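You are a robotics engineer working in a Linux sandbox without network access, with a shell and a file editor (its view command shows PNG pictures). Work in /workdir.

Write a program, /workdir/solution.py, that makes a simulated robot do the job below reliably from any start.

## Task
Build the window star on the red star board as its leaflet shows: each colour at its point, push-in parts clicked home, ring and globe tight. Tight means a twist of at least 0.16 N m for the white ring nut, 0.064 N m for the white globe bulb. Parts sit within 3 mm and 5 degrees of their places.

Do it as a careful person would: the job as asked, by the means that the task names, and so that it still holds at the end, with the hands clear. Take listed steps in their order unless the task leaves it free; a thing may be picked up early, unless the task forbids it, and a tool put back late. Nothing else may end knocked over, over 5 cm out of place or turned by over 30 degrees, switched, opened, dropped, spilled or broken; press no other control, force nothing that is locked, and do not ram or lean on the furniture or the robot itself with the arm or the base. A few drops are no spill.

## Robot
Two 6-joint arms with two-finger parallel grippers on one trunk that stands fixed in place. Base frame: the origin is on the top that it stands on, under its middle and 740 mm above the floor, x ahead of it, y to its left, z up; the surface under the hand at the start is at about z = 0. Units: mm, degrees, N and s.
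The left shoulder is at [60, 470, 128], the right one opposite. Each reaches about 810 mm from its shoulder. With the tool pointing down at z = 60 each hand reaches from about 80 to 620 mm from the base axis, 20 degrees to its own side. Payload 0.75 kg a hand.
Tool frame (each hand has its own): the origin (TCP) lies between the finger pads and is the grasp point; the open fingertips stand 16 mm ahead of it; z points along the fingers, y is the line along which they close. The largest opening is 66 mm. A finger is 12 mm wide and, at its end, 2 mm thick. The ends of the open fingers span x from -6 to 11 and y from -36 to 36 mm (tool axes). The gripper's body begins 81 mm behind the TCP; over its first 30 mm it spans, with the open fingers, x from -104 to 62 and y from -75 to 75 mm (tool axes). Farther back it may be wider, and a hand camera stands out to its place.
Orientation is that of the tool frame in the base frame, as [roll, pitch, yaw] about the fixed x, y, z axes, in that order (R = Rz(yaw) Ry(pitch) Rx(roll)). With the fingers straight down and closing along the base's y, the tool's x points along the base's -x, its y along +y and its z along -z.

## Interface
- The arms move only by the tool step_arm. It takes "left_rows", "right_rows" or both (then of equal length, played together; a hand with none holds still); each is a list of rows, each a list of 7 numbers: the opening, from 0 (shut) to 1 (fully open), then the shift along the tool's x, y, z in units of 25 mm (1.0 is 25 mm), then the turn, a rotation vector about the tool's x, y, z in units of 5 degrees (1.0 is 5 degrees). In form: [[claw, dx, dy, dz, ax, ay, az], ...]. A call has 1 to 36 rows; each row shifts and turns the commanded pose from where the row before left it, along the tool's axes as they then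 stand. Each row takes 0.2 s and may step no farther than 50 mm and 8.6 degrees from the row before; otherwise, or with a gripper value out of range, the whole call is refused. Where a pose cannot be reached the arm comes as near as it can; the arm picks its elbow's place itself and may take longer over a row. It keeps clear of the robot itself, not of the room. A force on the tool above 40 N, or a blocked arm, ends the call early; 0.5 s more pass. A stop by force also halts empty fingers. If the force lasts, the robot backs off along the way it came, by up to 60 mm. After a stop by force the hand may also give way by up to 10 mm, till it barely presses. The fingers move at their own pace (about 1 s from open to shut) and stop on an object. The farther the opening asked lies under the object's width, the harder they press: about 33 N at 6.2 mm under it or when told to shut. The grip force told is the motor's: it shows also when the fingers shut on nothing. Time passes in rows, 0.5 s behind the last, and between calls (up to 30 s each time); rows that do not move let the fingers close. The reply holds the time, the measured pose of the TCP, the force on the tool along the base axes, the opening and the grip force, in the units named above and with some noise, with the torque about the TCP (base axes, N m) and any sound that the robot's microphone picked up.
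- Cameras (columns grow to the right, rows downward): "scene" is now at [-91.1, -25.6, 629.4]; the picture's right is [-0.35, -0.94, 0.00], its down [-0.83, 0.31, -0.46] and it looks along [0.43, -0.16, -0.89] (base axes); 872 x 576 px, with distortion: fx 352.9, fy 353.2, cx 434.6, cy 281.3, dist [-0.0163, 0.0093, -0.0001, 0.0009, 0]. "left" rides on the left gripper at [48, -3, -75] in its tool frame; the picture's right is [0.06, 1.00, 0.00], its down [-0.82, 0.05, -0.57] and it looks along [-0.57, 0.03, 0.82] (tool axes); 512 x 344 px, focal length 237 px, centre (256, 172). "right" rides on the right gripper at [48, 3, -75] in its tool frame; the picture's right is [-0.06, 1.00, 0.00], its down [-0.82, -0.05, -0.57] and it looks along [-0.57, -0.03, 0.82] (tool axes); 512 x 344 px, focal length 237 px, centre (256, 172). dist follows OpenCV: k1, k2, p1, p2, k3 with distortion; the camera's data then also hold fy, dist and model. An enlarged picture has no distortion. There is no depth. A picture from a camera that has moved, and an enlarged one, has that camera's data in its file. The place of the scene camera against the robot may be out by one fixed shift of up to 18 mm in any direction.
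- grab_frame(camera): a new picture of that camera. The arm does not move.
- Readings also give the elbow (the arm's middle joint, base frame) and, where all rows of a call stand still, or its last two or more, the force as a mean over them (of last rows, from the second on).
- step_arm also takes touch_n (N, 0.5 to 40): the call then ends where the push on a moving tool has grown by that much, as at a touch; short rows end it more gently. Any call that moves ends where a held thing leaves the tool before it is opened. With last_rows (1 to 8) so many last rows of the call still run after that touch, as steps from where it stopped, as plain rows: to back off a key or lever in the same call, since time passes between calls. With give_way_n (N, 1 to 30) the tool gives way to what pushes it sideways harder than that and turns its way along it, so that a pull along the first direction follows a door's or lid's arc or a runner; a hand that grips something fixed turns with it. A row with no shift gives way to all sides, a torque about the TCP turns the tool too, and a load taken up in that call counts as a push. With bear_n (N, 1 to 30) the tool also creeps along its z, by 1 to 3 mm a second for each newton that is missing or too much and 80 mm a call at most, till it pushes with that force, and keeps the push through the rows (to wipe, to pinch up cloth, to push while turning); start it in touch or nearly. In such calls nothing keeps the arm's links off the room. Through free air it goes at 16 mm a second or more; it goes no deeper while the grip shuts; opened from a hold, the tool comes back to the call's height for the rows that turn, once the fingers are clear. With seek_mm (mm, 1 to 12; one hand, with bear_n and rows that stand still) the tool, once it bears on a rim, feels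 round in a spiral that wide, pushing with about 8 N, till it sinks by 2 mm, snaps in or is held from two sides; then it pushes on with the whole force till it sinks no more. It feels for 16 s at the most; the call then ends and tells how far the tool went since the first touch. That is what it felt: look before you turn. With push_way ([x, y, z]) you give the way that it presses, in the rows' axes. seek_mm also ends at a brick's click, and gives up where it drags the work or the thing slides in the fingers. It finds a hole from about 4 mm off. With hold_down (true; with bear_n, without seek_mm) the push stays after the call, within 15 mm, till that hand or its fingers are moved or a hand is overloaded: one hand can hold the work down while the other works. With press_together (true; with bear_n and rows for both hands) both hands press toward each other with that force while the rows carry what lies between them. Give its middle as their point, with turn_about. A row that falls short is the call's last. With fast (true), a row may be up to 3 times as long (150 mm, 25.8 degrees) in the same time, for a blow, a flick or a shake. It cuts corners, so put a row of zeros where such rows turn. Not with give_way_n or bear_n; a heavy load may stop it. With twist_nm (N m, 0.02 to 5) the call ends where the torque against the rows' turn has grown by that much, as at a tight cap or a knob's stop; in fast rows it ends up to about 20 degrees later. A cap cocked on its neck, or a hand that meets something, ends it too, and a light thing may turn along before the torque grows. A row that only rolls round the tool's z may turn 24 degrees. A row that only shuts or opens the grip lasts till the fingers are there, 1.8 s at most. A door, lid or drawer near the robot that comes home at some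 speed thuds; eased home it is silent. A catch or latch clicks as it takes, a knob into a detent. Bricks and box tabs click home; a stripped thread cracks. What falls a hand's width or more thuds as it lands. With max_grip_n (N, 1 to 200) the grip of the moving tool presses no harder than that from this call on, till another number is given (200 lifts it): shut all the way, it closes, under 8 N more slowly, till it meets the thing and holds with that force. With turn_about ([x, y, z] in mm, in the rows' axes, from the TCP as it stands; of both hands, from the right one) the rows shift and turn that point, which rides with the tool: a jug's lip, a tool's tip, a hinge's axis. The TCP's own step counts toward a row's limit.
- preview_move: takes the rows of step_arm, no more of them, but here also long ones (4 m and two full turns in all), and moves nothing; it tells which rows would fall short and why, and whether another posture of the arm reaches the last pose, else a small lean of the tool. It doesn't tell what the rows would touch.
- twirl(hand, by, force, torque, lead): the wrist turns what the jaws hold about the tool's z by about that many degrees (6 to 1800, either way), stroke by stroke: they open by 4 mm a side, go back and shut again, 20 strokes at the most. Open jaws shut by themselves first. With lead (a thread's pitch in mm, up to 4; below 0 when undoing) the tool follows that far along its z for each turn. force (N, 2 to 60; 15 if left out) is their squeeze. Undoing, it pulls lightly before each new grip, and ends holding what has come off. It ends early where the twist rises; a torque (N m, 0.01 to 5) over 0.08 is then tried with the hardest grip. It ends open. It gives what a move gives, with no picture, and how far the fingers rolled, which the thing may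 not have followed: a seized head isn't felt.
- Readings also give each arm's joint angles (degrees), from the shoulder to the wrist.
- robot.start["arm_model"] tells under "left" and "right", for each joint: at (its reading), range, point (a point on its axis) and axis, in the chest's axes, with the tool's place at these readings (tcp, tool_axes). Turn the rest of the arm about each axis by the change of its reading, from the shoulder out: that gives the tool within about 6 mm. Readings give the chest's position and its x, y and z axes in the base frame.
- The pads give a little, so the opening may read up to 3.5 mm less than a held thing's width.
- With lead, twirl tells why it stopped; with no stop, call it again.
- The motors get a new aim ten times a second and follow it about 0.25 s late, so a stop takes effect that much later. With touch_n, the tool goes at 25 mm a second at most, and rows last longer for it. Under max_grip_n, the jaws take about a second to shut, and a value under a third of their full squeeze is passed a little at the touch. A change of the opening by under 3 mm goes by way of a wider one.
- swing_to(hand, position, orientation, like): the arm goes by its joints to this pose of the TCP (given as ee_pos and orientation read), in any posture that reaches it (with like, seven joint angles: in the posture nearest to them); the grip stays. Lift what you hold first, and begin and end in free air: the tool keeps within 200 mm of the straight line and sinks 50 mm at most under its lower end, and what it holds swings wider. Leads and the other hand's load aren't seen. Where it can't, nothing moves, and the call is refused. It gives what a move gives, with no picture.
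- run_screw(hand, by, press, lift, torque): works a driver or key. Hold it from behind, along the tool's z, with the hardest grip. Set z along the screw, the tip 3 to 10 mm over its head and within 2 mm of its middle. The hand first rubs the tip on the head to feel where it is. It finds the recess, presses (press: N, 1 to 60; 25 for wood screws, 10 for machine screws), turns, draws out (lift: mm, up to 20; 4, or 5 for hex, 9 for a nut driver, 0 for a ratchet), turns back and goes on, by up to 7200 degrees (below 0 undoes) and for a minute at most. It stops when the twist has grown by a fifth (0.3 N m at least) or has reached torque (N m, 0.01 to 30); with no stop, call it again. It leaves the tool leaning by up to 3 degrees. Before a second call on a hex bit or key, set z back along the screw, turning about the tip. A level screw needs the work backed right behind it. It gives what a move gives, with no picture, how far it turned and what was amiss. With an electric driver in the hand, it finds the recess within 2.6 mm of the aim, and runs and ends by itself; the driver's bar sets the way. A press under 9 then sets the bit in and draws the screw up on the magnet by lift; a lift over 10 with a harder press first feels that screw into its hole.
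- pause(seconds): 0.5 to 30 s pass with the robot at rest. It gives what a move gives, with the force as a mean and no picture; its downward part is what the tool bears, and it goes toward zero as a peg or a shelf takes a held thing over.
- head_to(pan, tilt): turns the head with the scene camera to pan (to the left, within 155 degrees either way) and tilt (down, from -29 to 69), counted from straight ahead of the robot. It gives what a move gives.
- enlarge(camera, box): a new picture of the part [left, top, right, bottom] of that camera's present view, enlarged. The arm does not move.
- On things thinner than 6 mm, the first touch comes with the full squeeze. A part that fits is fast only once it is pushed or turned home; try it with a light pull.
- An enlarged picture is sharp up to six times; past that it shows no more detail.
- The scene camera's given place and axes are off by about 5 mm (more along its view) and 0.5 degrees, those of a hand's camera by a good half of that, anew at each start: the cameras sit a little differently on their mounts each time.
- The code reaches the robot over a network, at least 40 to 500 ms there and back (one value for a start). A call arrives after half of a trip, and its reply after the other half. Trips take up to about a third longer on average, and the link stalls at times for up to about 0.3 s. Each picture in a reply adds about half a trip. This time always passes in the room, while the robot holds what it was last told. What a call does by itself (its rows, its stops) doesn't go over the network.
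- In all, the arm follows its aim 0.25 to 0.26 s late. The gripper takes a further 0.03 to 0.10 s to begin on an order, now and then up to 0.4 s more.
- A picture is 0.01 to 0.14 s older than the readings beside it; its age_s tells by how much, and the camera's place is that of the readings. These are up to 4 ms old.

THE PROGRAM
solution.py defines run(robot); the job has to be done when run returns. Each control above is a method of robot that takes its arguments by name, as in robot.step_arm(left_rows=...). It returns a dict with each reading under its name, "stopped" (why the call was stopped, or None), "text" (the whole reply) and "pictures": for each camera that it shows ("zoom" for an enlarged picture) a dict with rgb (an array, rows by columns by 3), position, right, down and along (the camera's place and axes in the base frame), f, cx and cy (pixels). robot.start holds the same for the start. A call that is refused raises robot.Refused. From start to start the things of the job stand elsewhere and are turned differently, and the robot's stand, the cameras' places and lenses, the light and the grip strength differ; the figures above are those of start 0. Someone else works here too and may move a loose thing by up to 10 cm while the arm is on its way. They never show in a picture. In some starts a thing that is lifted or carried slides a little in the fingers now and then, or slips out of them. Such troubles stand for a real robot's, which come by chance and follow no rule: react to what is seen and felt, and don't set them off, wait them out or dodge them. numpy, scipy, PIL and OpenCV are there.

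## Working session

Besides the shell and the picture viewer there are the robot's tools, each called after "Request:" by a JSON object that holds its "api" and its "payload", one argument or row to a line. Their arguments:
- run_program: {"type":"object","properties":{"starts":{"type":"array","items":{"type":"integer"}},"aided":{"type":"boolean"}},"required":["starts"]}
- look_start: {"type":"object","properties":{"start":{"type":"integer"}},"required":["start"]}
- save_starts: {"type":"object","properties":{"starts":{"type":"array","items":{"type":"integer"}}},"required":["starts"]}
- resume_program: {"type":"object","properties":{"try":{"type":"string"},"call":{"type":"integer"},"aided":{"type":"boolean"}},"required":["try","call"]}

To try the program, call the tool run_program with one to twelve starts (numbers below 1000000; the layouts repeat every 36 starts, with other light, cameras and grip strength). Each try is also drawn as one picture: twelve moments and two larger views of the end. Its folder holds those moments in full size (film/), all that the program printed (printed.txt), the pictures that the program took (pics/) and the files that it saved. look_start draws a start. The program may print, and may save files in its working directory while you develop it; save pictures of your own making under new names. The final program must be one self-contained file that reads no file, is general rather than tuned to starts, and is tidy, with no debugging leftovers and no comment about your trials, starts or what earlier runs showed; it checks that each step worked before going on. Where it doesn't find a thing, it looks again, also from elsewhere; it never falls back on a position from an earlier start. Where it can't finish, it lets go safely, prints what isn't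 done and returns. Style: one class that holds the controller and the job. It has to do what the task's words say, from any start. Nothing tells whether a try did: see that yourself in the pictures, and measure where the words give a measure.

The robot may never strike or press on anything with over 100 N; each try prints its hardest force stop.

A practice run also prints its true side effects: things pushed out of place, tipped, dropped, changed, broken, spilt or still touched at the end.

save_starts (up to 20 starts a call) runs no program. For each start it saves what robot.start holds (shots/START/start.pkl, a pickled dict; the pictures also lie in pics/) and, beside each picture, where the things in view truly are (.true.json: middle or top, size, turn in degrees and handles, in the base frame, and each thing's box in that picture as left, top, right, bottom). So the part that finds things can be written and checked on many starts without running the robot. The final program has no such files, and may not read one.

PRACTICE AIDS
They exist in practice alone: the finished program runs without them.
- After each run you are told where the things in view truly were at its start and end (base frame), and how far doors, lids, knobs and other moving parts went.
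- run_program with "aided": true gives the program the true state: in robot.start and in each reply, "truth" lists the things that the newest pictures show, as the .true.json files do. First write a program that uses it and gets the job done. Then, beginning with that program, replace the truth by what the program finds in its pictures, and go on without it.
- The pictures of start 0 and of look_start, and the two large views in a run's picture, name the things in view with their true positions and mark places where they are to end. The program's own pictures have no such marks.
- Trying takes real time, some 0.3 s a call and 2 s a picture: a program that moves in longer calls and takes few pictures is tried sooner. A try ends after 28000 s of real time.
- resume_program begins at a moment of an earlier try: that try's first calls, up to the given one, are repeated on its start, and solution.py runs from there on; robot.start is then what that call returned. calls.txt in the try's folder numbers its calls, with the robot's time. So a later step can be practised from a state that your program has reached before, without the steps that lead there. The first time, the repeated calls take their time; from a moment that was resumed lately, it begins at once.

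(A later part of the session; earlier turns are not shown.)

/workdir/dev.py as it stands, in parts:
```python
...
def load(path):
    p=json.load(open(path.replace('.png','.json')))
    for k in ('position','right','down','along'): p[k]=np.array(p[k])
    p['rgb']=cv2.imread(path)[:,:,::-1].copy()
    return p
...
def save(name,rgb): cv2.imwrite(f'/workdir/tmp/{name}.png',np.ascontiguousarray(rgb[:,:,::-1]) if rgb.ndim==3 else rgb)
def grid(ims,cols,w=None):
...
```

Request:
{"api": "run_program", "payload": {
  "starts": [0,1,2,5,6,11],
  "aided": true
}}

```text
start 0: the program ran to its end; ended at 104 s after 115 calls; force stops 0; side effects: none; picture: runs/005_start0/film.png
truly, at the start (base frame, mm): gold star middle [404.0, 210.0, 19.0], turned -90.0 degrees; silver reflector cup middle [231.0, -189.0, 15.0], turned -25.0 degrees; silver reflector cup middle [390.0, -572.0, 7.0], turned -136.0 degrees; silver reflector cup middle [280.0, -388.0, 18.0], turned 171.0 degrees; silver reflector cup middle [440.0, -501.0, 18.0], turned 31.0 degrees; silver reflector cup middle [405.0, -255.0, 18.0], turned -90.0 degrees; glass fuse middle [229.0, -128.0, 3.0], turned 103.0 degrees; white lamp holder middle [269.0, -330.0, 36.0], turned -119.0 degrees; white ring nut middle [356.0, -464.0, 17.0], turned -138.0 degrees; white globe bulb middle [313.0, -259.0, 41.0], turned -29.0 degrees; green lamp sleeve middle [194.0, -370.0, 20.0], turned -174.0 degrees; yellow push-in bulb middle [206.0, -521.0, 27.0], turned -13.0 degrees; green lamp sleeve middle [467.0, -284.0, 31.0], turned 113.0 degrees; red push-in bulb middle [514.0, -562.0, 27.0], turned 42.0 degrees; green lamp sleeve middle [298.0, -517.0, 31.0], turned 31.0 degrees; blue push-in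 bulb middle [384.0, -403.0, 38.0], turned 119.0 degrees
truly, at the end (base frame, mm): gold star middle [404.0, 210.0, 19.0], turned -90.0 degrees; silver reflector cup middle [231.0, -189.0, 15.0], turned -25.0 degrees; silver reflector cup middle [390.0, -572.0, 7.0], turned -136.0 degrees; silver reflector cup middle [280.0, -388.0, 18.0], turned 171.0 degrees; silver reflector cup middle [440.0, -501.0, 18.0], turned 31.0 degrees; silver reflector cup middle [405.0, -255.0, 18.0], turned -90.0 degrees; glass fuse middle [229.0, -128.0, 3.0], turned 103.0 degrees; white lamp holder middle [269.0, -330.0, 36.0], turned -119.0 degrees; white ring nut middle [356.0, -464.0, 17.0], turned -138.0 degrees; white globe bulb middle [313.0, -259.0, 41.0], turned -29.0 degrees; green lamp sleeve middle [194.0, -370.0, 20.0], turned -174.0 degrees; yellow push-in bulb middle [206.0, -521.0, 27.0], turned -13.0 degrees; green lamp sleeve middle [467.0, -284.0, 31.0], turned 113.0 degrees; red push-in bulb middle [514.0, -562.0, 27.0], turned 42.0 degrees; green lamp sleeve middle [298.0, -517.0, 31.0], turned 31.0 degrees; blue push-in bulb middle [384.0, -403.0, 38.0], turned 119.0 degrees
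[-0.04, -0.03, -0.06] w 65.9 0.2 {} wall 83
31 t 61.9 [362.3, -109.6, 99.1] [-172.9, 5.6, -63.2] F [-0.7, 0.0, -3.8] [-0.11, 0.04, -0.1] w 65.9 0.1 {} wall 85
32 t 63.7 [351.9, -129.9, 103.2] [173.9, 0.1, -56.2] F [-6.0, -6.1, 0.0] [0.05, 0.0, -0.1] w 65.9 0.1 {} wall 87
33 t 65.4 [352.1, -106.0, 106.7] [178.4, -9.4, -48.7] F [-5.5, -7.1, -1.7] [0.06, 0.03, 0.07] w 65.9 0.0 {} wall 89
34 t 67.2 [349.8, -102.0, 90.0] [-178.6, 7.4, -41.9] F [6.0, 7.3, 0.0] [-0.05, -0.02, -0.05] w 65.9 0.1 {} wall 91
35 t 69.0 [375.6, -116.2, 107.5] [167.2, 2.2, -35.3] F [-7.8, -8.4, -2.0] [0.05, 0.0, -0.11] w 65.9 0.1 {} wall 93
0 t 72.5 [210.5, -436.5, 154.6] [-179.6, 40.1, -114.3] F [2.1, -2.1, 3.2] [-0.03, 0.04, -0.06] w 65.9 0.1 {} wall 97
1 t 74.4 [355.4, -442.3, 167.0] [179.6, 40.4, -93.1] F [-4.7, 1.9, -2.5] [0.01, 0.01, -0.14] w 65.9 0.1 {} wall 100
2 t 76.3 [246.7, -363.9, 128.8] [-179.3, 40.1, -113.8] F [2.5, -1.2, 1.4] [-0.08, -0.08, 0.07] w 65.9 0.1 {} wall 102
3 t 78.5 [397.3, -412.2, 127.1] [179.6, 40.3, -85.5] F [-5.1, 1.4, -1.4] [0.02, 0.02, -0.13] w 65.9 0.1 {} wall 105
4 t 80.7 [215.0, -440.8, 132.1] [-179.4, 40.4, -113.3] F [3.6, -2.1, 0.4] [-0.02, -0.09, -0.09] w 65.9 0.1 {} wall 107
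5 t 82.6 [344.8, -376.1, 166.4] [179.8, 40.4, -94.6] F [-4.3, 0.0, -1.9] [-0.07, -0.07, 0.04] w 65.9 0.1 {} wall 110
6 t 84.6 [465.5, -298.0, 153.4] [179.0, 40.2, -67.2] F [-7.0, -0.2, -0.8] [0.01, 0.03, -0.08] w 65.9 0.1 {} wall 112
7 t 86.2 [439.8, -265.2, 114.8] [179.3, 39.8, -70.1] F [8.2, 0.8, -0.5] [-0.01, -0.04, 0.13] w 65.9 0.0 {} wall 114
8 t 88.6 [236.1, -396.6, 127.7] [-179.2, 40.5, -112.9] F [3.1, -0.9, 1.7] [0.05, -0.09, -0.03] w 65.9 0.1 {} wall 117
9 t 90.5 [363.6, -419.1, 133.0] [179.2, 40.4, -92.1] F [-5.5, 1.2, -1.1] [0.04, 0.03, -0.11] w 65.9 0.0 {} wall 120
10 t 92.2 [286.0, -454.9, 158.0] [-179.4, 40.5, -102.8] F [4.3, -1.8, 0.9] [0.01, -0.12, -0.03] w 65.9 0.0 {} wall 122
11 t 94.2 [377.3, -339.8, 120.9] [179.5, 40.0, -87.9] F [-5.2, -0.2, -0.6] [-0.06, 0.01, 0.16] w 65.9 0.0 {} wall 125
12 t 98.2 [199.8, -50.6, 111.4] [-178.6, 40.8, 169.1] F [-0.5, -7.0, 0.4] [-0.08, -0.01, 0.06] w 65.9 0.1 {} wall 128
13 t 100.1 [195.2, -143.2, 110.8] [-179.1, 40.2, -160.5] F [-1.0, 5.0, -1.2] [0.06, 0.06, -0.12] w 65.9 0.0 {} wall 131
14 t 101.8 [191.8, -91.1, 120.7] [-178.4, 40.7, -178.0] F [0.9, -5.7, 0.3] [-0.01, -0.05, 0.11] w 65.9 0.2 {} wall 133
15 t 103.4 [214.6, -99.7, 104.7] [-178.9, 40.2, -173.3] F [0.3, 5.8, -0.7] [0.04, 0.06, -0.16] w 65.9 0.1 {} wall 135

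start 1: the program ran to its end; ended at 115 s after 115 calls; force stops 0; side effects: none; picture: runs/005_start1/film.png
truly, at the start (base frame, mm): gold star middle [404.0, 210.0, 19.0], turned -90.0 degrees; silver reflector cup middle [201.0, -40.0, 7.0], turned 83.0 degrees; silver reflector cup middle [346.0, -247.0, 18.0], turned 118.0 degrees; silver reflector cup middle [335.0, -399.0, 18.0], turned -90.0 degrees; silver reflector cup middle [267.0, -249.0, 18.0], turned 124.0 degrees; silver reflector cup middle [405.0, -255.0, 18.0], turned -90.0 degrees; glass fuse middle [262.0, 178.0, 14.0], turned 142.0 degrees; white lamp holder middle [496.0, -556.0, 25.0], turned 98.0 degrees; white ring nut middle [427.0, -322.0, 17.0], turned -153.0 degrees; white globe bulb middle [450.0, -488.0, 41.0], turned 59.0 degrees; green lamp sleeve middle [221.0, -438.0, 20.0], turned 32.0 degrees; yellow push-in bulb middle [334.0, -509.0, 38.0], turned -87.0 degrees; green lamp sleeve middle [180.0, -279.0, 20.0], turned 80.0 degrees; red push-in bulb middle [436.0, -406.0, 38.0], turned -123.0 degrees; green lamp sleeve middle [215.0, -137.0, 20.0], turned 51.0 degrees; blue push-in bulb middle [268.0, -353.0, 38.0], turned 66.0 degrees
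truly, at the end (base frame, mm): gold star middle [404.0, 210.0, 19.0], turned -90.0 degrees; silver reflector cup middle [201.0, -40.0, 7.0], turned 83.0 degrees; silver reflector cup middle [346.0, -247.0, 18.0], turned 118.0 degrees; silver reflector cup middle [335.0, -399.0, 18.0], turned -90.0 degrees; silver reflector cup middle [267.0, -249.0, 18.0], turned 124.0 degrees; silver reflector cup middle [405.0, -255.0, 18.0], turned -90.0 degrees; glass fuse middle [262.0, 178.0, 14.0], turned 142.0 degrees; white lamp holder middle [496.0, -556.0, 25.0], turned 98.0 degrees; white ring nut middle [427.0, -322.0, 17.0], turned -153.0 degrees; white globe bulb middle [450.0, -488.0, 41.0], turned 59.0 degrees; green lamp sleeve middle [221.0, -438.0, 20.0], turned 32.0 degrees; yellow push-in bulb middle [334.0, -509.0, 38.0], turned -87.0 degrees; green lamp sleeve middle [180.0, -279.0, 20.0], turned 80.0 degrees; red push-in bulb middle [436.0, -406.0, 38.0], turned -123.0 degrees; green lamp sleeve middle [215.0, -137.0, 20.0], turned 51.0 degrees; blue push-in bulb middle [268.0, -353.0, 38.0], turned 66.0 degrees
3, 0.0, -0.04] w 65.9 0.1 {} wall 90
31 t 68.7 [363.1, -108.0, 100.4] [-172.7, 6.0, -63.1] F [-0.5, -1.2, -2.3] [-0.07, 0.02, -0.12] w 65.9 0.2 {} wall 92
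32 t 70.6 [352.3, -128.4, 103.7] [173.9, 0.4, -56.2] F [-5.4, -6.0, -1.5] [0.06, 0.01, -0.12] w 65.9 0.1 {} wall 96
33 t 72.3 [351.8, -106.1, 106.9] [178.6, -9.2, -48.4] F [-4.1, -6.1, -0.7] [-0.04, 0.1, 0.07] w 65.9 0.0 {} wall 98
34 t 74.3 [348.8, -101.8, 87.5] [-178.9, 7.7, -42.1] F [5.5, 7.4, -0.2] [-0.07, -0.03, -0.08] w 65.9 0.0 {} wall 99
35 t 76.2 [374.4, -116.5, 105.8] [167.5, 2.7, -35.4] F [-6.3, -6.3, -0.4] [0.01, 0.0, -0.08] w 65.9 0.0 {} wall 102
0 t 80.0 [210.7, -435.9, 151.8] [-179.7, 40.3, -114.5] F [1.8, -2.8, 2.0] [-0.07, 0.07, -0.09] w 65.9 0.1 {} wall 106
1 t 82.1 [355.9, -442.3, 164.0] [179.4, 40.7, -93.2] F [-3.4, 0.7, -0.5] [0.0, -0.02, -0.12] w 65.9 0.1 {} wall 109
2 t 84.3 [244.7, -366.1, 130.3] [-179.9, 40.4, -114.3] F [2.6, -2.0, 1.4] [-0.01, -0.07, 0.05] w 65.9 0.1 {} wall 111
3 t 86.6 [399.6, -414.0, 125.3] [179.7, 40.8, -85.5] F [-3.6, 1.6, -0.5] [0.05, 0.04, -0.15] w 65.9 0.1 {} wall 113
4 t 89.0 [216.6, -442.2, 128.1] [179.9, 40.7, -113.9] F [3.7, -1.4, -0.3] [0.07, -0.07, -0.1] w 65.9 0.1 {} wall 117
5 t 91.1 [347.6, -381.4, 167.9] [180.0, 40.5, -94.3] F [-3.9, -0.3, -1.1] [0.03, -0.09, 0.02] w 65.9 0.1 {} wall 119
6 t 93.2 [468.7, -297.6, 151.7] [179.2, 40.4, -67.1] F [-6.6, -0.3, -1.4] [0.01, 0.05, -0.12] w 65.9 0.1 {} wall 122
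7 t 95.0 [439.5, -263.7, 115.2] [179.1, 40.1, -70.1] F [7.8, 1.3, -1.9] [-0.05, -0.03, 0.13] w 65.9 0.2 {} wall 125
8 t 97.7 [238.3, -394.6, 124.8] [-179.3, 40.6, -112.9] F [2.7, -0.1, 0.6] [0.06, -0.1, -0.06] w 65.9 0.1 {} wall 128
9 t 99.9 [365.8, -417.4, 130.8] [179.3, 40.5, -92.1] F [-4.2, 0.9, -1.1] [0.01, 0.03, -0.15] w 65.9 0.0 {} wall 130
10 t 101.8 [283.4, -457.1, 153.3] [179.7, 40.6, -103.7] F [4.4, -1.0, -0.2] [0.02, -0.03, -0.13] w 65.9 0.1 {} wall 133
11 t 104.0 [377.4, -341.9, 118.6] [179.7, 40.4, -87.8] F [-4.2, -0.2, 0.2] [-0.07, -0.01, 0.15] w 65.9 0.1 {} wall 135
12 t 108.2 [201.4, -51.6, 111.4] [-179.0, 40.8, 168.9] F [-0.2, -5.9, 0.0] [-0.04, -0.04, 0.1] w 65.9 0.1 {} wall 139
13 t 110.4 [197.4, -143.0, 109.9] [-179.1, 40.2, -160.4] F [0.3, 4.4, -0.6] [0.05, 0.08, -0.1] w 65.9 0.1 {} wall 142
14 t 112.3 [192.6, -91.8, 122.2] [-178.8, 40.6, -178.0] F [0.9, -4.5, -0.9] [-0.02, 0.0, 0.14] w 65.9 0.0 {} wall 145
15 t 113.9 [216.3, -101.9, 104.4] [-178.9, 40.2, -173.6] F [-0.6, 4.6, -1.4] [0.05, 0.08, -0.11] w 65.9 0.0 {} wall 147

start 2: the program ran to its end; ended at 87 s after 115 calls; force stops 0; side effects: none; picture: runs/005_start2/film.png
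truly, at the start (base frame, mm): gold star middle [389.0, 194.0, 19.0], turned -80.0 degrees; silver reflector cup middle [267.0, -398.0, 18.0], turned 180.0 degrees; silver reflector cup middle [199.0, -285.0, 7.0], turned -73.0 degrees; silver reflector cup middle [487.0, -564.0, 7.0], turned 27.0 degrees; silver reflector cup middle [181.0, -410.0, 7.0], turned 148.0 degrees; silver reflector cup middle [430.0, -244.0, 18.0], turned 70.0 degrees; glass fuse middle [184.0, -161.0, 3.0], turned 98.0 degrees; white lamp holder middle [262.0, -473.0, 36.0], turned 163.0 degrees; white ring nut middle [367.0, -334.0, 17.0], turned -15.0 degrees; white globe bulb middle [294.0, -576.0, 30.0], turned -159.0 degrees; green lamp sleeve middle [321.0, -266.0, 31.0], turned -11.0 degrees; yellow push-in bulb middle [451.0, -301.0, 38.0], turned -92.0 degrees; green lamp sleeve middle [317.0, -477.0, 31.0], turned -163.0 degrees; red push-in bulb middle [226.0, -203.0, 27.0], turned -170.0 degrees; green lamp sleeve middle [282.0, -337.0, 31.0], turned 135.0 degrees; blue push-in bulb middle [516.0, -365.0, 38.0], turned 139.0 degrees
truly, at the end (base frame, mm): gold star middle [389.0, 194.0, 19.0], turned -80.0 degrees; silver reflector cup middle [267.0, -398.0, 18.0], turned 180.0 degrees; silver reflector cup middle [199.0, -285.0, 7.0], turned -73.0 degrees; silver reflector cup middle [487.0, -564.0, 7.0], turned 27.0 degrees; silver reflector cup middle [181.0, -410.0, 7.0], turned 148.0 degrees; silver reflector cup middle [430.0, -244.0, 18.0], turned 70.0 degrees; white lamp holder middle [262.0, -473.0, 36.0], turned 163.0 degrees; white ring nut middle [367.0, -334.0, 17.0], turned -15.0 degrees; white globe bulb middle [294.0, -576.0, 30.0], turned -159.0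 degrees; green lamp sleeve middle [321.0, -266.0, 31.0], turned -11.0 degrees; yellow push-in bulb middle [451.0, -301.0, 38.0], turned -92.0 degrees; green lamp sleeve middle [317.0, -477.0, 31.0], turned -163.0 degrees; red push-in bulb middle [226.0, -203.0, 27.0], turned -170.0 degrees; green lamp sleeve middle [282.0, -337.0, 31.0], turned 135.0 degrees; blue push-in bulb middle [516.0, -365.0, 38.0], turned 139.0 degrees; green lamp sleeve middle [433.0, -354.0, 31.0], turned -34.0 degrees
] [-0.12, 0.01, -0.05] w 66.0 0.0 {} wall 78
31 t 50.5 [363.7, -109.4, 95.2] [-172.8, 5.5, -63.0] F [-0.6, -0.5, -4.1] [0.04, 0.0, -0.05] w 66.0 0.1 {} wall 80
32 t 52.0 [354.5, -131.6, 101.9] [174.0, 0.0, -56.0] F [-5.6, -5.9, -1.6] [0.03, 0.01, -0.06] w 66.0 0.2 {} wall 81
33 t 53.3 [352.8, -106.3, 104.5] [178.4, -9.7, -48.6] F [-4.8, -7.3, -1.6] [0.05, 0.02, 0.06] w 66.0 0.0 {} wall 83
34 t 54.8 [350.4, -104.0, 87.3] [-179.2, 7.0, -42.1] F [5.8, 6.9, 0.0] [-0.07, 0.03, -0.04] w 66.0 0.0 {} wall 85
35 t 56.2 [376.4, -118.0, 105.2] [167.1, 2.4, -35.6] F [-6.5, -7.2, -1.6] [0.01, 0.02, -0.11] w 66.0 0.1 {} wall 87
0 t 59.5 [210.9, -437.0, 153.5] [-179.5, 39.7, -114.4] F [2.8, -2.2, 2.2] [-0.06, 0.04, -0.09] w 66.0 0.1 {} wall 90
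1 t 61.2 [356.5, -441.7, 167.4] [179.6, 40.0, -92.9] F [-4.7, 1.5, -2.0] [0.02, -0.04, -0.14] w 66.0 0.1 {} wall 93
2 t 62.8 [245.9, -363.0, 128.2] [-179.2, 40.1, -113.9] F [2.8, -0.7, 1.2] [0.0, -0.01, 0.07] w 66.0 0.1 {} wall 95
3 t 64.7 [397.1, -413.6, 126.9] [179.7, 40.0, -85.4] F [-5.3, 1.5, -1.2] [0.02, -0.04, -0.09] w 66.0 0.1 {} wall 97
4 t 66.6 [216.4, -440.3, 131.3] [-179.4, 40.2, -113.8] F [2.5, -0.9, 1.4] [0.05, -0.02, -0.14] w 66.0 0.1 {} wall 100
5 t 68.3 [347.3, -377.3, 166.0] [179.9, 40.1, -94.5] F [-5.6, 0.2, -1.4] [-0.03, -0.06, 0.01] w 66.0 0.0 {} wall 102
6 t 69.9 [464.6, -298.2, 152.9] [179.4, 39.8, -66.9] F [-7.2, -0.7, -1.8] [0.03, -0.04, -0.08] w 66.0 0.0 {} wall 104
7 t 71.4 [438.7, -265.5, 114.1] [178.9, 39.6, -70.6] F [7.6, 0.9, -0.6] [-0.05, -0.01, 0.12] w 66.0 0.0 {} wall 108
8 t 73.7 [237.3, -396.5, 126.9] [-178.7, 40.4, -112.9] F [2.7, -0.5, 1.2] [0.02, -0.11, -0.06] w 66.0 0.0 {} wall 110
9 t 75.4 [365.4, -419.6, 131.3] [179.8, 40.1, -91.6] F [-4.7, 1.4, -0.9] [0.04, 0.01, -0.14] w 66.0 0.1 {} wall 112
10 t 76.8 [284.1, -456.6, 156.4] [-179.4, 40.0, -102.9] F [5.2, -1.3, 0.3] [-0.01, -0.1, -0.07] w 66.0 0.0 {} wall 115
11 t 78.7 [379.2, -342.4, 120.1] [179.7, 39.8, -87.9] F [-5.5, -0.8, -0.6] [-0.01, -0.03, 0.15] w 66.0 0.1 {} wall 117
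12 t 82.5 [200.2, -51.9, 110.1] [-178.5, 40.8, 169.1] F [0.2, -6.8, -0.4] [-0.03, -0.02, 0.08] w 66.0 0.2 {} wall 121
13 t 84.2 [195.2, -145.5, 108.2] [-178.4, 40.3, -160.1] F [-0.4, 5.2, -1.0] [0.02, 0.08, -0.11] w 66.0 0.2 {} wall 124
14 t 85.8 [190.9, -92.4, 118.6] [-178.3, 40.5, -178.2] F [1.6, -6.1, -0.7] [0.02, 0.01, 0.11] w 66.0 0.0 {} wall 127
15 t 86.9 [215.5, -103.0, 103.7] [-178.3, 40.4, -173.3] F [-0.6, 5.5, -1.2] [0.08, 0.05, -0.07] w 66.0 0.0 {} wall 128

start 5: the program ran to its end; ended at 97 s after 116 calls; force stops 0; side effects: none; picture: runs/005_start5/film.png
truly, at the start (base frame, mm): gold star middle [368.0, 248.0, 19.0], turned -90.0 degrees; silver reflector cup middle [247.0, -555.0, 7.0], turned -1.0 degrees; silver reflector cup middle [287.0, -469.0, 18.0], turned 52.0 degrees; silver reflector cup middle [335.0, -543.0, 14.0], turned -104.0 degrees; silver reflector cup middle [184.0, -408.0, 7.0], turned -61.0 degrees; silver reflector cup middle [202.0, -314.0, 7.0], turned 78.0 degrees; glass fuse middle [513.0, 99.0, 14.0], turned 75.0 degrees; white lamp holder middle [376.0, -322.0, 36.0], turned 44.0 degrees; white ring nut middle [327.0, -397.0, 17.0], turned -76.0 degrees; white globe bulb middle [356.0, -251.0, 41.0], turned 40.0 degrees; green lamp sleeve middle [283.0, -307.0, 31.0], turned 101.0 degrees; yellow push-in bulb middle [401.0, -545.0, 27.0], turned -74.0 degrees; green lamp sleeve middle [456.0, -274.0, 31.0], turned -102.0 degrees; red push-in bulb middle [187.0, -189.0, 27.0], turned 67.0 degrees; green lamp sleeve middle [202.0, -139.0, 20.0], turned -17.0 degrees; blue push-in bulb middle [532.0, -447.0, 22.0], turned 72.0 degrees
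truly, at the end (base frame, mm): gold star middle [368.0, 248.0, 19.0], turned -90.0 degrees; silver reflector cup middle [247.0, -555.0, 7.0], turned -1.0 degrees; silver reflector cup middle [287.0, -469.0, 18.0], turned 52.0 degrees; silver reflector cup middle [335.0, -543.0, 14.0], turned -104.0 degrees; silver reflector cup middle [184.0, -408.0, 7.0], turned -61.0 degrees; silver reflector cup middle [202.0, -314.0, 7.0], turned 78.0 degrees; glass fuse middle [513.0, 99.0, 14.0], turned 75.0 degrees; white lamp holder middle [376.0, -322.0, 36.0], turned 44.0 degrees; white ring nut middle [327.0, -397.0, 17.0], turned -76.0 degrees; white globe bulb middle [356.0, -251.0, 41.0], turned 40.0 degrees; green lamp sleeve middle [283.0, -307.0, 31.0], turned 101.0 degrees; yellow push-in bulb middle [401.0, -545.0, 27.0], turned -74.0 degrees; green lamp sleeve middle [456.0, -274.0, 31.0], turned -102.0 degrees; green lamp sleeve middle [202.0, -139.0, 20.0], turned -17.0 degrees; blue push-in bulb middle [532.0, -447.0, 22.0], turned 72.0 degrees; green lamp sleeve middle [461.0, -508.0, 31.0], turned 92.0 degrees
.08, 0.0, -0.04] w 66.0 0.0 {} wall 81
31 t 58.5 [364.2, -109.6, 97.7] [-172.9, 5.4, -63.3] F [-0.4, 0.7, -3.8] [-0.1, 0.06, -0.05] w 66.0 0.2 {} wall 83
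32 t 60.1 [352.9, -130.0, 103.6] [174.1, 0.2, -56.1] F [-6.3, -5.3, -0.5] [0.05, 0.02, -0.04] w 66.0 0.0 {} wall 85
33 t 61.5 [353.2, -106.4, 105.8] [178.7, -9.6, -48.7] F [-4.2, -7.8, -0.8] [0.0, 0.1, 0.07] w 66.0 0.1 {} wall 87
34 t 63.2 [349.5, -102.4, 87.6] [-178.8, 7.3, -41.9] F [6.1, 8.0, -0.4] [-0.04, 0.01, -0.07] w 66.0 0.1 {} wall 90
35 t 65.0 [375.2, -115.5, 106.3] [167.3, 2.4, -35.4] F [-6.9, -6.8, -1.2] [0.04, 0.01, -0.07] w 66.0 0.1 {} wall 91
0 t 68.4 [210.6, -434.2, 155.2] [-179.3, 40.0, -114.4] F [2.5, -2.7, 1.7] [-0.03, 0.04, -0.1] w 66.0 0.0 {} wall 95
1 t 70.2 [356.1, -442.5, 167.7] [179.8, 40.6, -92.9] F [-4.7, 0.8, -1.6] [0.03, -0.01, -0.13] w 66.0 0.0 {} wall 98
2 t 72.0 [245.9, -361.9, 127.3] [-179.2, 40.2, -114.1] F [4.1, -1.8, 1.0] [-0.04, -0.02, 0.14] w 66.0 0.0 {} wall 100
3 t 74.1 [398.3, -412.6, 123.9] [179.9, 40.1, -85.2] F [-5.1, 2.7, -0.2] [-0.02, -0.01, -0.09] w 66.0 0.0 {} wall 103
4 t 76.2 [213.3, -437.7, 131.1] [-179.3, 40.5, -113.5] F [3.0, -1.4, 1.3] [-0.04, -0.07, -0.05] w 66.0 0.0 {} wall 106
5 t 78.0 [348.4, -376.3, 165.8] [-179.8, 40.2, -94.3] F [-4.6, 0.1, -0.6] [-0.05, -0.12, 0.01] w 66.0 0.1 {} wall 108
6 t 79.8 [466.1, -298.3, 154.5] [179.4, 40.2, -66.8] F [-6.0, -1.6, -0.6] [0.04, 0.0, -0.06] w 66.0 0.1 {} wall 110
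7 t 81.1 [440.1, -265.7, 115.9] [179.2, 39.5, -70.1] F [6.8, 1.5, -1.3] [-0.08, -0.04, 0.12] w 66.0 0.1 {} wall 113
8 t 83.5 [235.9, -393.9, 126.4] [-179.2, 40.5, -113.0] F [3.1, -1.0, 1.0] [0.03, -0.08, -0.04] w 66.0 0.2 {} wall 116
9 t 85.3 [364.7, -417.2, 132.0] [179.6, 40.6, -91.7] F [-4.2, 0.5, -0.5] [0.01, -0.02, -0.14] w 66.0 0.1 {} wall 118
10 t 86.9 [282.9, -454.6, 156.8] [-179.6, 40.4, -103.0] F [3.5, -1.1, 0.5] [-0.02, -0.1, -0.08] w 66.0 0.1 {} wall 120
11 t 88.6 [380.1, -339.2, 120.6] [179.7, 40.1, -87.8] F [-5.3, -0.7, -1.0] [-0.06, -0.01, 0.12] w 66.0 0.0 {} wall 122
12 t 92.5 [201.0, -49.1, 111.3] [-178.7, 41.0, 169.1] F [-0.5, -7.4, 1.0] [-0.08, -0.07, 0.11] w 66.0 0.0 {} wall 126
13 t 94.3 [194.8, -145.3, 108.5] [-178.7, 40.2, -160.2] F [-0.8, 5.4, -1.2] [0.05, 0.01, -0.08] w 66.0 0.0 {} wall 129
14 t 95.9 [191.8, -92.7, 120.8] [-178.5, 40.8, -178.0] F [1.0, -6.1, -0.4] [-0.03, -0.04, 0.12] w 66.0 0.1 {} wall 131
15 t 97.1 [214.5, -102.5, 105.0] [-178.5, 40.4, -173.2] F [-0.8, 7.0, -1.0] [0.01, 0.02, -0.08] w 66.0 0.0 {} wall 133

start 6: the program ran to its end; ended at 78 s after 115 calls; force stops 0; side effects: none; picture: runs/005_start6/film.png
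truly, at the start (base frame, mm): gold star middle [404.0, 210.0, 19.0], turned -90.0 degrees; silver reflector cup middle [418.0, -408.0, 18.0], turned -169.0 degrees; silver reflector cup middle [384.0, -322.0, 18.0], turned -66.0 degrees; silver reflector cup middle [175.0, -366.0, 7.0], turned 122.0 degrees; silver reflector cup middle [283.0, -489.0, 18.0], turned -117.0 degrees; silver reflector cup middle [204.0, -167.0, 7.0], turned -125.0 degrees; glass fuse middle [217.0, -1.0, 3.0], turned 57.0 degrees; white lamp holder middle [365.0, -602.0, 17.0], turned -174.0 degrees; white ring nut middle [424.0, -254.0, 17.0], turned 100.0 degrees; white globe bulb middle [216.0, -292.0, 30.0], turned -143.0 degrees; green lamp sleeve middle [188.0, -426.0, 20.0], turned 31.0 degrees; yellow push-in bulb middle [505.0, -565.0, 27.0], turned 125.0 degrees; green lamp sleeve middle [379.0, -461.0, 31.0], turned 53.0 degrees; red push-in bulb middle [439.0, -351.0, 20.0], turned -136.0 degrees; green lamp sleeve middle [341.0, -246.0, 31.0], turned 172.0 degrees; blue push-in bulb middle [251.0, -367.0, 38.0], turned 173.0 degrees
truly, at the end (base frame, mm): gold star middle [404.0, 210.0, 19.0], turned -90.0 degrees; silver reflector cup middle [418.0, -408.0, 18.0], turned -169.0 degrees; silver reflector cup middle [384.0, -322.0, 18.0], turned -66.0 degrees; silver reflector cup middle [175.0, -366.0, 7.0], turned 122.0 degrees; silver reflector cup middle [283.0, -489.0, 18.0], turned -117.0 degrees; silver reflector cup middle [204.0, -167.0, 7.0], turned -125.0 degrees; glass fuse middle [217.0, -1.0, 3.0], turned 57.0 degrees; white lamp holder middle [365.0, -602.0, 17.0], turned -174.0 degrees; white ring nut middle [424.0, -254.0, 17.0], turned 100.0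 degrees; white globe bulb middle [216.0, -292.0, 30.0], turned -143.0 degrees; green lamp sleeve middle [188.0, -426.0, 20.0], turned 31.0 degrees; yellow push-in bulb middle [505.0, -565.0, 27.0], turned 125.0 degrees; green lamp sleeve middle [379.0, -461.0, 31.0], turned 53.0 degrees; red push-in bulb middle [439.0, -351.0, 20.0], turned -136.0 degrees; green lamp sleeve middle [341.0, -246.0, 31.0], turned 172.0 degrees; blue push-in bulb middle [251.0, -367.0, 38.0], turned 173.0 degrees
1, 0.4] [-0.08, 0.01, -0.1] w 66.0 0.1 {} wall 68
31 t 44.8 [362.9, -107.5, 99.5] [-172.5, 5.8, -63.1] F [-1.6, -2.3, -2.2] [-0.05, 0.08, -0.02] w 66.0 0.0 {} wall 70
32 t 46.1 [353.5, -128.8, 102.7] [174.1, 0.2, -56.1] F [-6.0, -6.1, -2.0] [0.05, 0.01, -0.11] w 66.0 0.0 {} wall 72
33 t 47.2 [353.3, -105.8, 107.7] [178.6, -9.2, -48.7] F [-4.2, -7.4, -1.7] [0.0, 0.11, 0.03] w 66.0 0.0 {} wall 74
34 t 48.5 [350.6, -102.4, 89.5] [-178.9, 7.4, -42.1] F [5.8, 7.3, 0.1] [-0.08, 0.02, -0.04] w 66.0 0.1 {} wall 76
35 t 49.8 [374.8, -113.8, 107.2] [167.4, 2.3, -35.4] F [-7.6, -9.0, -1.0] [0.05, -0.01, -0.1] w 66.0 0.1 {} wall 78
0 t 52.9 [210.7, -436.3, 152.4] [-179.8, 40.3, -114.6] F [2.8, -2.5, 3.2] [-0.04, 0.07, -0.03] w 66.0 0.0 {} wall 81
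1 t 54.4 [358.2, -442.6, 163.6] [179.3, 40.6, -93.2] F [-5.0, 1.9, -2.1] [0.03, 0.01, -0.14] w 66.0 0.0 {} wall 83
2 t 55.9 [246.2, -364.8, 129.6] [-179.6, 40.3, -114.1] F [2.7, -1.5, 1.8] [-0.05, -0.04, 0.1] w 66.0 0.2 {} wall 86
3 t 57.5 [399.9, -412.6, 125.9] [179.7, 40.7, -85.4] F [-5.6, 1.2, -1.5] [0.01, 0.03, -0.1] w 66.0 0.0 {} wall 88
4 t 59.2 [217.2, -442.1, 130.5] [-179.2, 40.6, -113.5] F [2.5, -1.1, 1.5] [0.04, -0.06, -0.06] w 66.0 0.0 {} wall 91
5 t 60.8 [344.4, -376.4, 167.4] [179.7, 40.4, -94.4] F [-4.6, 0.1, -1.6] [-0.09, -0.12, 0.03] w 66.0 0.1 {} wall 93
6 t 62.3 [464.9, -293.2, 153.7] [179.2, 40.3, -67.0] F [-7.4, -1.6, -0.8] [0.03, 0.03, -0.07] w 66.0 0.1 {} wall 95
7 t 63.4 [437.8, -261.3, 117.7] [179.2, 39.9, -70.0] F [8.4, 1.3, -0.7] [-0.06, -0.03, 0.15] w 66.0 0.1 {} wall 97
8 t 65.6 [234.1, -391.9, 127.7] [-179.2, 40.7, -112.8] F [4.3, -0.4, 0.7] [0.02, -0.11, -0.04] w 66.0 0.1 {} wall 100
9 t 67.1 [365.1, -416.2, 134.4] [179.5, 40.6, -91.8] F [-4.7, 0.7, -0.4] [0.05, -0.01, -0.14] w 66.0 0.1 {} wall 102
10 t 68.4 [282.9, -455.0, 156.1] [-179.8, 40.4, -103.3] F [4.2, -1.9, 1.0] [0.04, -0.06, -0.18] w 66.0 0.0 {} wall 104
11 t 69.9 [379.5, -340.7, 120.7] [179.7, 40.2, -87.5] F [-5.5, 0.2, -0.7] [-0.05, 0.01, 0.19] w 66.0 0.1 {} wall 106
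12 t 73.5 [200.7, -49.5, 112.8] [-179.2, 41.0, 168.6] F [-0.4, -8.2, -0.3] [-0.05, -0.09, 0.12] w 66.0 0.1 {} wall 109
13 t 75.0 [193.1, -142.2, 109.7] [-179.1, 40.2, -160.4] F [-1.2, 5.0, -0.8] [0.05, 0.09, -0.13] w 66.0 0.0 {} wall 112
14 t 76.5 [191.2, -91.0, 121.9] [-178.6, 40.7, -177.9] F [0.1, -7.3, -0.4] [0.05, -0.03, 0.14] w 66.0 0.0 {} wall 114
15 t 77.4 [214.9, -102.6, 106.2] [-179.1, 40.4, -173.8] F [-0.5, 7.5, -1.4] [0.04, 0.09, -0.09] w 66.0 0.0 {} wall 115

start 11: the program ran to its end; ended at 125 s after 115 calls; force stops 0; side effects: none; picture: runs/005_start11/film.png
truly, at the start (base frame, mm): gold star middle [404.0, 210.0, 19.0], turned -90.0 degrees; silver reflector cup middle [195.0, -291.0, 7.0], turned 54.0 degrees; silver reflector cup middle [354.0, -292.0, 18.0], turned -84.0 degrees; silver reflector cup middle [282.0, -324.0, 18.0], turned 128.0 degrees; silver reflector cup middle [335.0, -469.0, 18.0], turned -90.0 degrees; silver reflector cup middle [326.0, -238.0, 18.0], turned 11.0 degrees; glass fuse middle [222.0, -39.0, 3.0], turned 121.0 degrees; white lamp holder middle [260.0, -500.0, 36.0], turned 95.0 degrees; white ring nut middle [439.0, -429.0, 17.0], turned -18.0 degrees; white globe bulb middle [354.0, -620.0, 30.0], turned 105.0 degrees; green lamp sleeve middle [221.0, -159.0, 20.0], turned -29.0 degrees; yellow push-in bulb middle [390.0, -367.0, 38.0], turned -33.0 degrees; green lamp sleeve middle [182.0, -96.0, 20.0], turned 64.0 degrees; red push-in bulb middle [452.0, -350.0, 38.0], turned -81.0 degrees; green lamp sleeve middle [208.0, -375.0, 20.0], turned 8.0 degrees; blue push-in bulb middle [217.0, -234.0, 27.0], turned 86.0 degrees
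truly, at the end (base frame, mm): gold star middle [404.0, 210.0, 19.0], turned -90.0 degrees; silver reflector cup middle [195.0, -291.0, 7.0], turned 54.0 degrees; silver reflector cup middle [354.0, -292.0, 18.0], turned -84.0 degrees; silver reflector cup middle [282.0, -324.0, 18.0], turned 128.0 degrees; silver reflector cup middle [335.0, -469.0, 18.0], turned -90.0 degrees; silver reflector cup middle [326.0, -238.0, 18.0], turned 11.0 degrees; glass fuse middle [222.0, -39.0, 3.0], turned 121.0 degrees; white lamp holder middle [260.0, -500.0, 36.0], turned 95.0 degrees; white ring nut middle [439.0, -429.0, 17.0], turned -18.0 degrees; white globe bulb middle [354.0, -620.0, 30.0], turned 105.0 degrees; green lamp sleeve middle [221.0, -159.0, 20.0], turned -29.0 degrees; yellow push-in bulb middle [390.0, -367.0, 38.0], turned -33.0 degrees; green lamp sleeve middle [182.0, -96.0, 20.0], turned 64.0 degrees; red push-in bulb middle [452.0, -350.0, 38.0], turned -81.0 degrees; green lamp sleeve middle [208.0, -375.0, 20.0], turned 8.0 degrees; green lamp sleeve middle [461.0, -522.0, 31.0], turned 52.0 degrees
, -0.06] w 65.9 0.1 {} wall 95
31 t 75.3 [362.7, -110.2, 96.6] [-172.6, 5.4, -62.9] F [0.6, 1.5, -2.6] [-0.09, 0.04, -0.06] w 65.9 0.1 {} wall 97
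32 t 77.4 [353.7, -130.5, 102.9] [174.1, 0.2, -56.4] F [-5.6, -6.6, -0.8] [0.03, 0.0, -0.08] w 65.9 0.1 {} wall 100
33 t 79.2 [352.6, -106.0, 105.8] [178.8, -9.6, -48.7] F [-5.6, -5.9, -0.9] [-0.06, 0.1, 0.04] w 65.9 0.1 {} wall 102
34 t 81.3 [349.1, -101.9, 88.4] [-178.8, 7.2, -42.2] F [6.5, 7.8, -0.7] [-0.08, 0.02, -0.08] w 65.9 0.0 {} wall 105
35 t 83.4 [376.9, -115.7, 106.1] [167.5, 2.5, -35.6] F [-6.7, -7.2, -0.6] [0.05, 0.04, -0.06] w 65.9 0.1 {} wall 108
0 t 87.4 [211.0, -437.1, 153.7] [-179.3, 40.2, -114.5] F [1.7, -1.8, 1.9] [-0.05, 0.06, -0.06] w 65.9 0.1 {} wall 111
1 t 89.7 [357.7, -443.7, 164.9] [179.5, 40.4, -93.0] F [-4.7, 0.4, -0.6] [0.0, 0.02, -0.1] w 65.9 0.0 {} wall 115
2 t 92.1 [245.4, -361.1, 129.5] [-179.3, 40.4, -114.0] F [2.7, -1.1, 1.4] [0.01, -0.06, 0.03] w 65.9 0.0 {} wall 117
3 t 94.6 [397.2, -412.7, 127.1] [180.0, 40.1, -85.3] F [-5.1, 1.9, 0.1] [-0.01, -0.02, -0.15] w 65.9 0.0 {} wall 121
4 t 97.1 [216.6, -437.5, 133.2] [-179.1, 40.4, -113.1] F [1.7, -1.8, 1.1] [0.01, -0.14, -0.04] w 65.9 0.0 {} wall 123
5 t 99.5 [348.3, -374.6, 165.5] [-179.9, 40.1, -94.4] F [-4.1, 0.4, -0.9] [-0.05, -0.04, -0.07] w 65.9 0.0 {} wall 127
6 t 101.8 [464.9, -297.2, 152.4] [179.7, 39.9, -66.8] F [-6.6, -0.9, -1.2] [0.0, 0.04, -0.11] w 65.9 0.1 {} wall 129
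7 t 103.7 [439.1, -264.1, 115.6] [179.2, 39.8, -70.3] F [7.2, 2.0, -1.2] [0.03, -0.06, 0.13] w 65.9 0.0 {} wall 132
8 t 106.7 [236.0, -393.7, 125.8] [-179.1, 40.6, -112.8] F [3.0, -0.2, 0.9] [0.01, -0.13, -0.01] w 65.9 0.0 {} wall 135
9 t 109.0 [365.8, -418.5, 133.9] [179.8, 40.3, -91.7] F [-3.4, 1.1, -0.5] [0.03, -0.01, -0.13] w 65.9 0.1 {} wall 138
10 t 111.2 [283.1, -456.0, 157.2] [-179.4, 40.5, -103.1] F [3.0, -1.3, 0.4] [-0.03, -0.17, -0.04] w 65.9 0.1 {} wall 141
11 t 113.4 [378.9, -342.9, 120.6] [179.9, 40.1, -87.6] F [-3.3, -0.6, -0.3] [-0.03, 0.04, 0.13] w 65.9 0.1 {} wall 144
12 t 118.0 [200.6, -49.6, 111.1] [-178.9, 40.9, 168.7] F [1.2, -7.0, -0.3] [0.04, -0.01, 0.1] w 65.9 0.1 {} wall 148
13 t 120.3 [196.0, -144.9, 108.1] [-179.1, 40.4, -160.5] F [-0.8, 5.1, 0.0] [0.08, 0.05, -0.09] w 65.9 0.0 {} wall 151
14 t 122.4 [191.8, -91.7, 120.6] [-178.9, 40.9, -178.2] F [0.9, -6.4, 0.1] [-0.01, -0.02, 0.12] w 65.9 0.0 {} wall 154
15 t 124.3 [216.4, -102.5, 105.2] [-178.7, 40.5, -173.5] F [-0.4, 6.5, -1.2] [0.04, 0.06, -0.08] w 65.9 0.0 {} wall 157
```

```bash
cd /workdir; ls runs; tail -qn1 runs/*/printed.txt | cut -c1-200
```

```text
002_start0
003_start0
004_start0
005_start0
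005_start1
005_start11
005_start2
005_start5
005_start6
taken
[('gold star', [404.0, 210.0, 19.0]), ('silver reflector cup', [231.0, -189.0, 15.0]), ('silver reflector cup', [390.0, -572.0, 7.0]), ('silver reflector cup', [280.0, -388.0, 18.0]), ('silver reflect
46.8739116191864
15 t 103.4 [214.6, -99.7, 104.7] [-178.9, 40.2, -173.3] F [0.3, 5.8, -0.7] [0.04, 0.06, -0.16] w 65.9 0.1 {} wall 135
15 t 113.9 [216.3, -101.9, 104.4] [-178.9, 40.2, -173.6] F [-0.6, 4.6, -1.4] [0.05, 0.08, -0.11] w 65.9 0.0 {} wall 147
15 t 124.3 [216.4, -102.5, 105.2] [-178.7, 40.5, -173.5] F [-0.4, 6.5, -1.2] [0.04, 0.06, -0.08] w 65.9 0.0 {} wall 157
15 t 86.9 [215.5, -103.0, 103.7] [-178.3, 40.4, -173.3] F [-0.6, 5.5, -1.2] [0.08, 0.05, -0.07] w 66.0 0.0 {} wall 128
15 t 97.1 [214.5, -102.5, 105.0] [-178.5, 40.4, -173.2] F [-0.8, 7.0, -1.0] [0.01, 0.02, -0.08] w 66.0 0.0 {} wall 133
15 t 77.4 [214.9, -102.6, 106.2] [-179.1, 40.4, -173.8] F [-0.5, 7.5, -1.4] [0.04, 0.09, -0.09] w 66.0 0.0 {} wall 115
```

```bash
cd /workdir; python3 - <<'E'
from dev import *
ims=[]
for s,ks in ((0,(0,37)),(1,(8,40)),(2,(16,42)),(5,(24,48)),(6,(30,50)),(11,(35,45))):
    fs=sorted(glob.glob(f'runs/005_start{s}/pics/*_right.png'))[1:]
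    ims+=[load(fs[k])['rgb'] for k in ks]
save('a',grid(ims,4,448))
ims=[]
for s,ks in ((5,(4,)),(6,(4,)),(11,(4,)),(1,(6,))):
    fs=sorted(glob.glob(f'runs/005_start{s}/pics/*_zoom.png'))
    ims+=[load(fs[k])['rgb'] for k in ks]
save('b',grid(ims,2))
E
```

```text
(no output)
```

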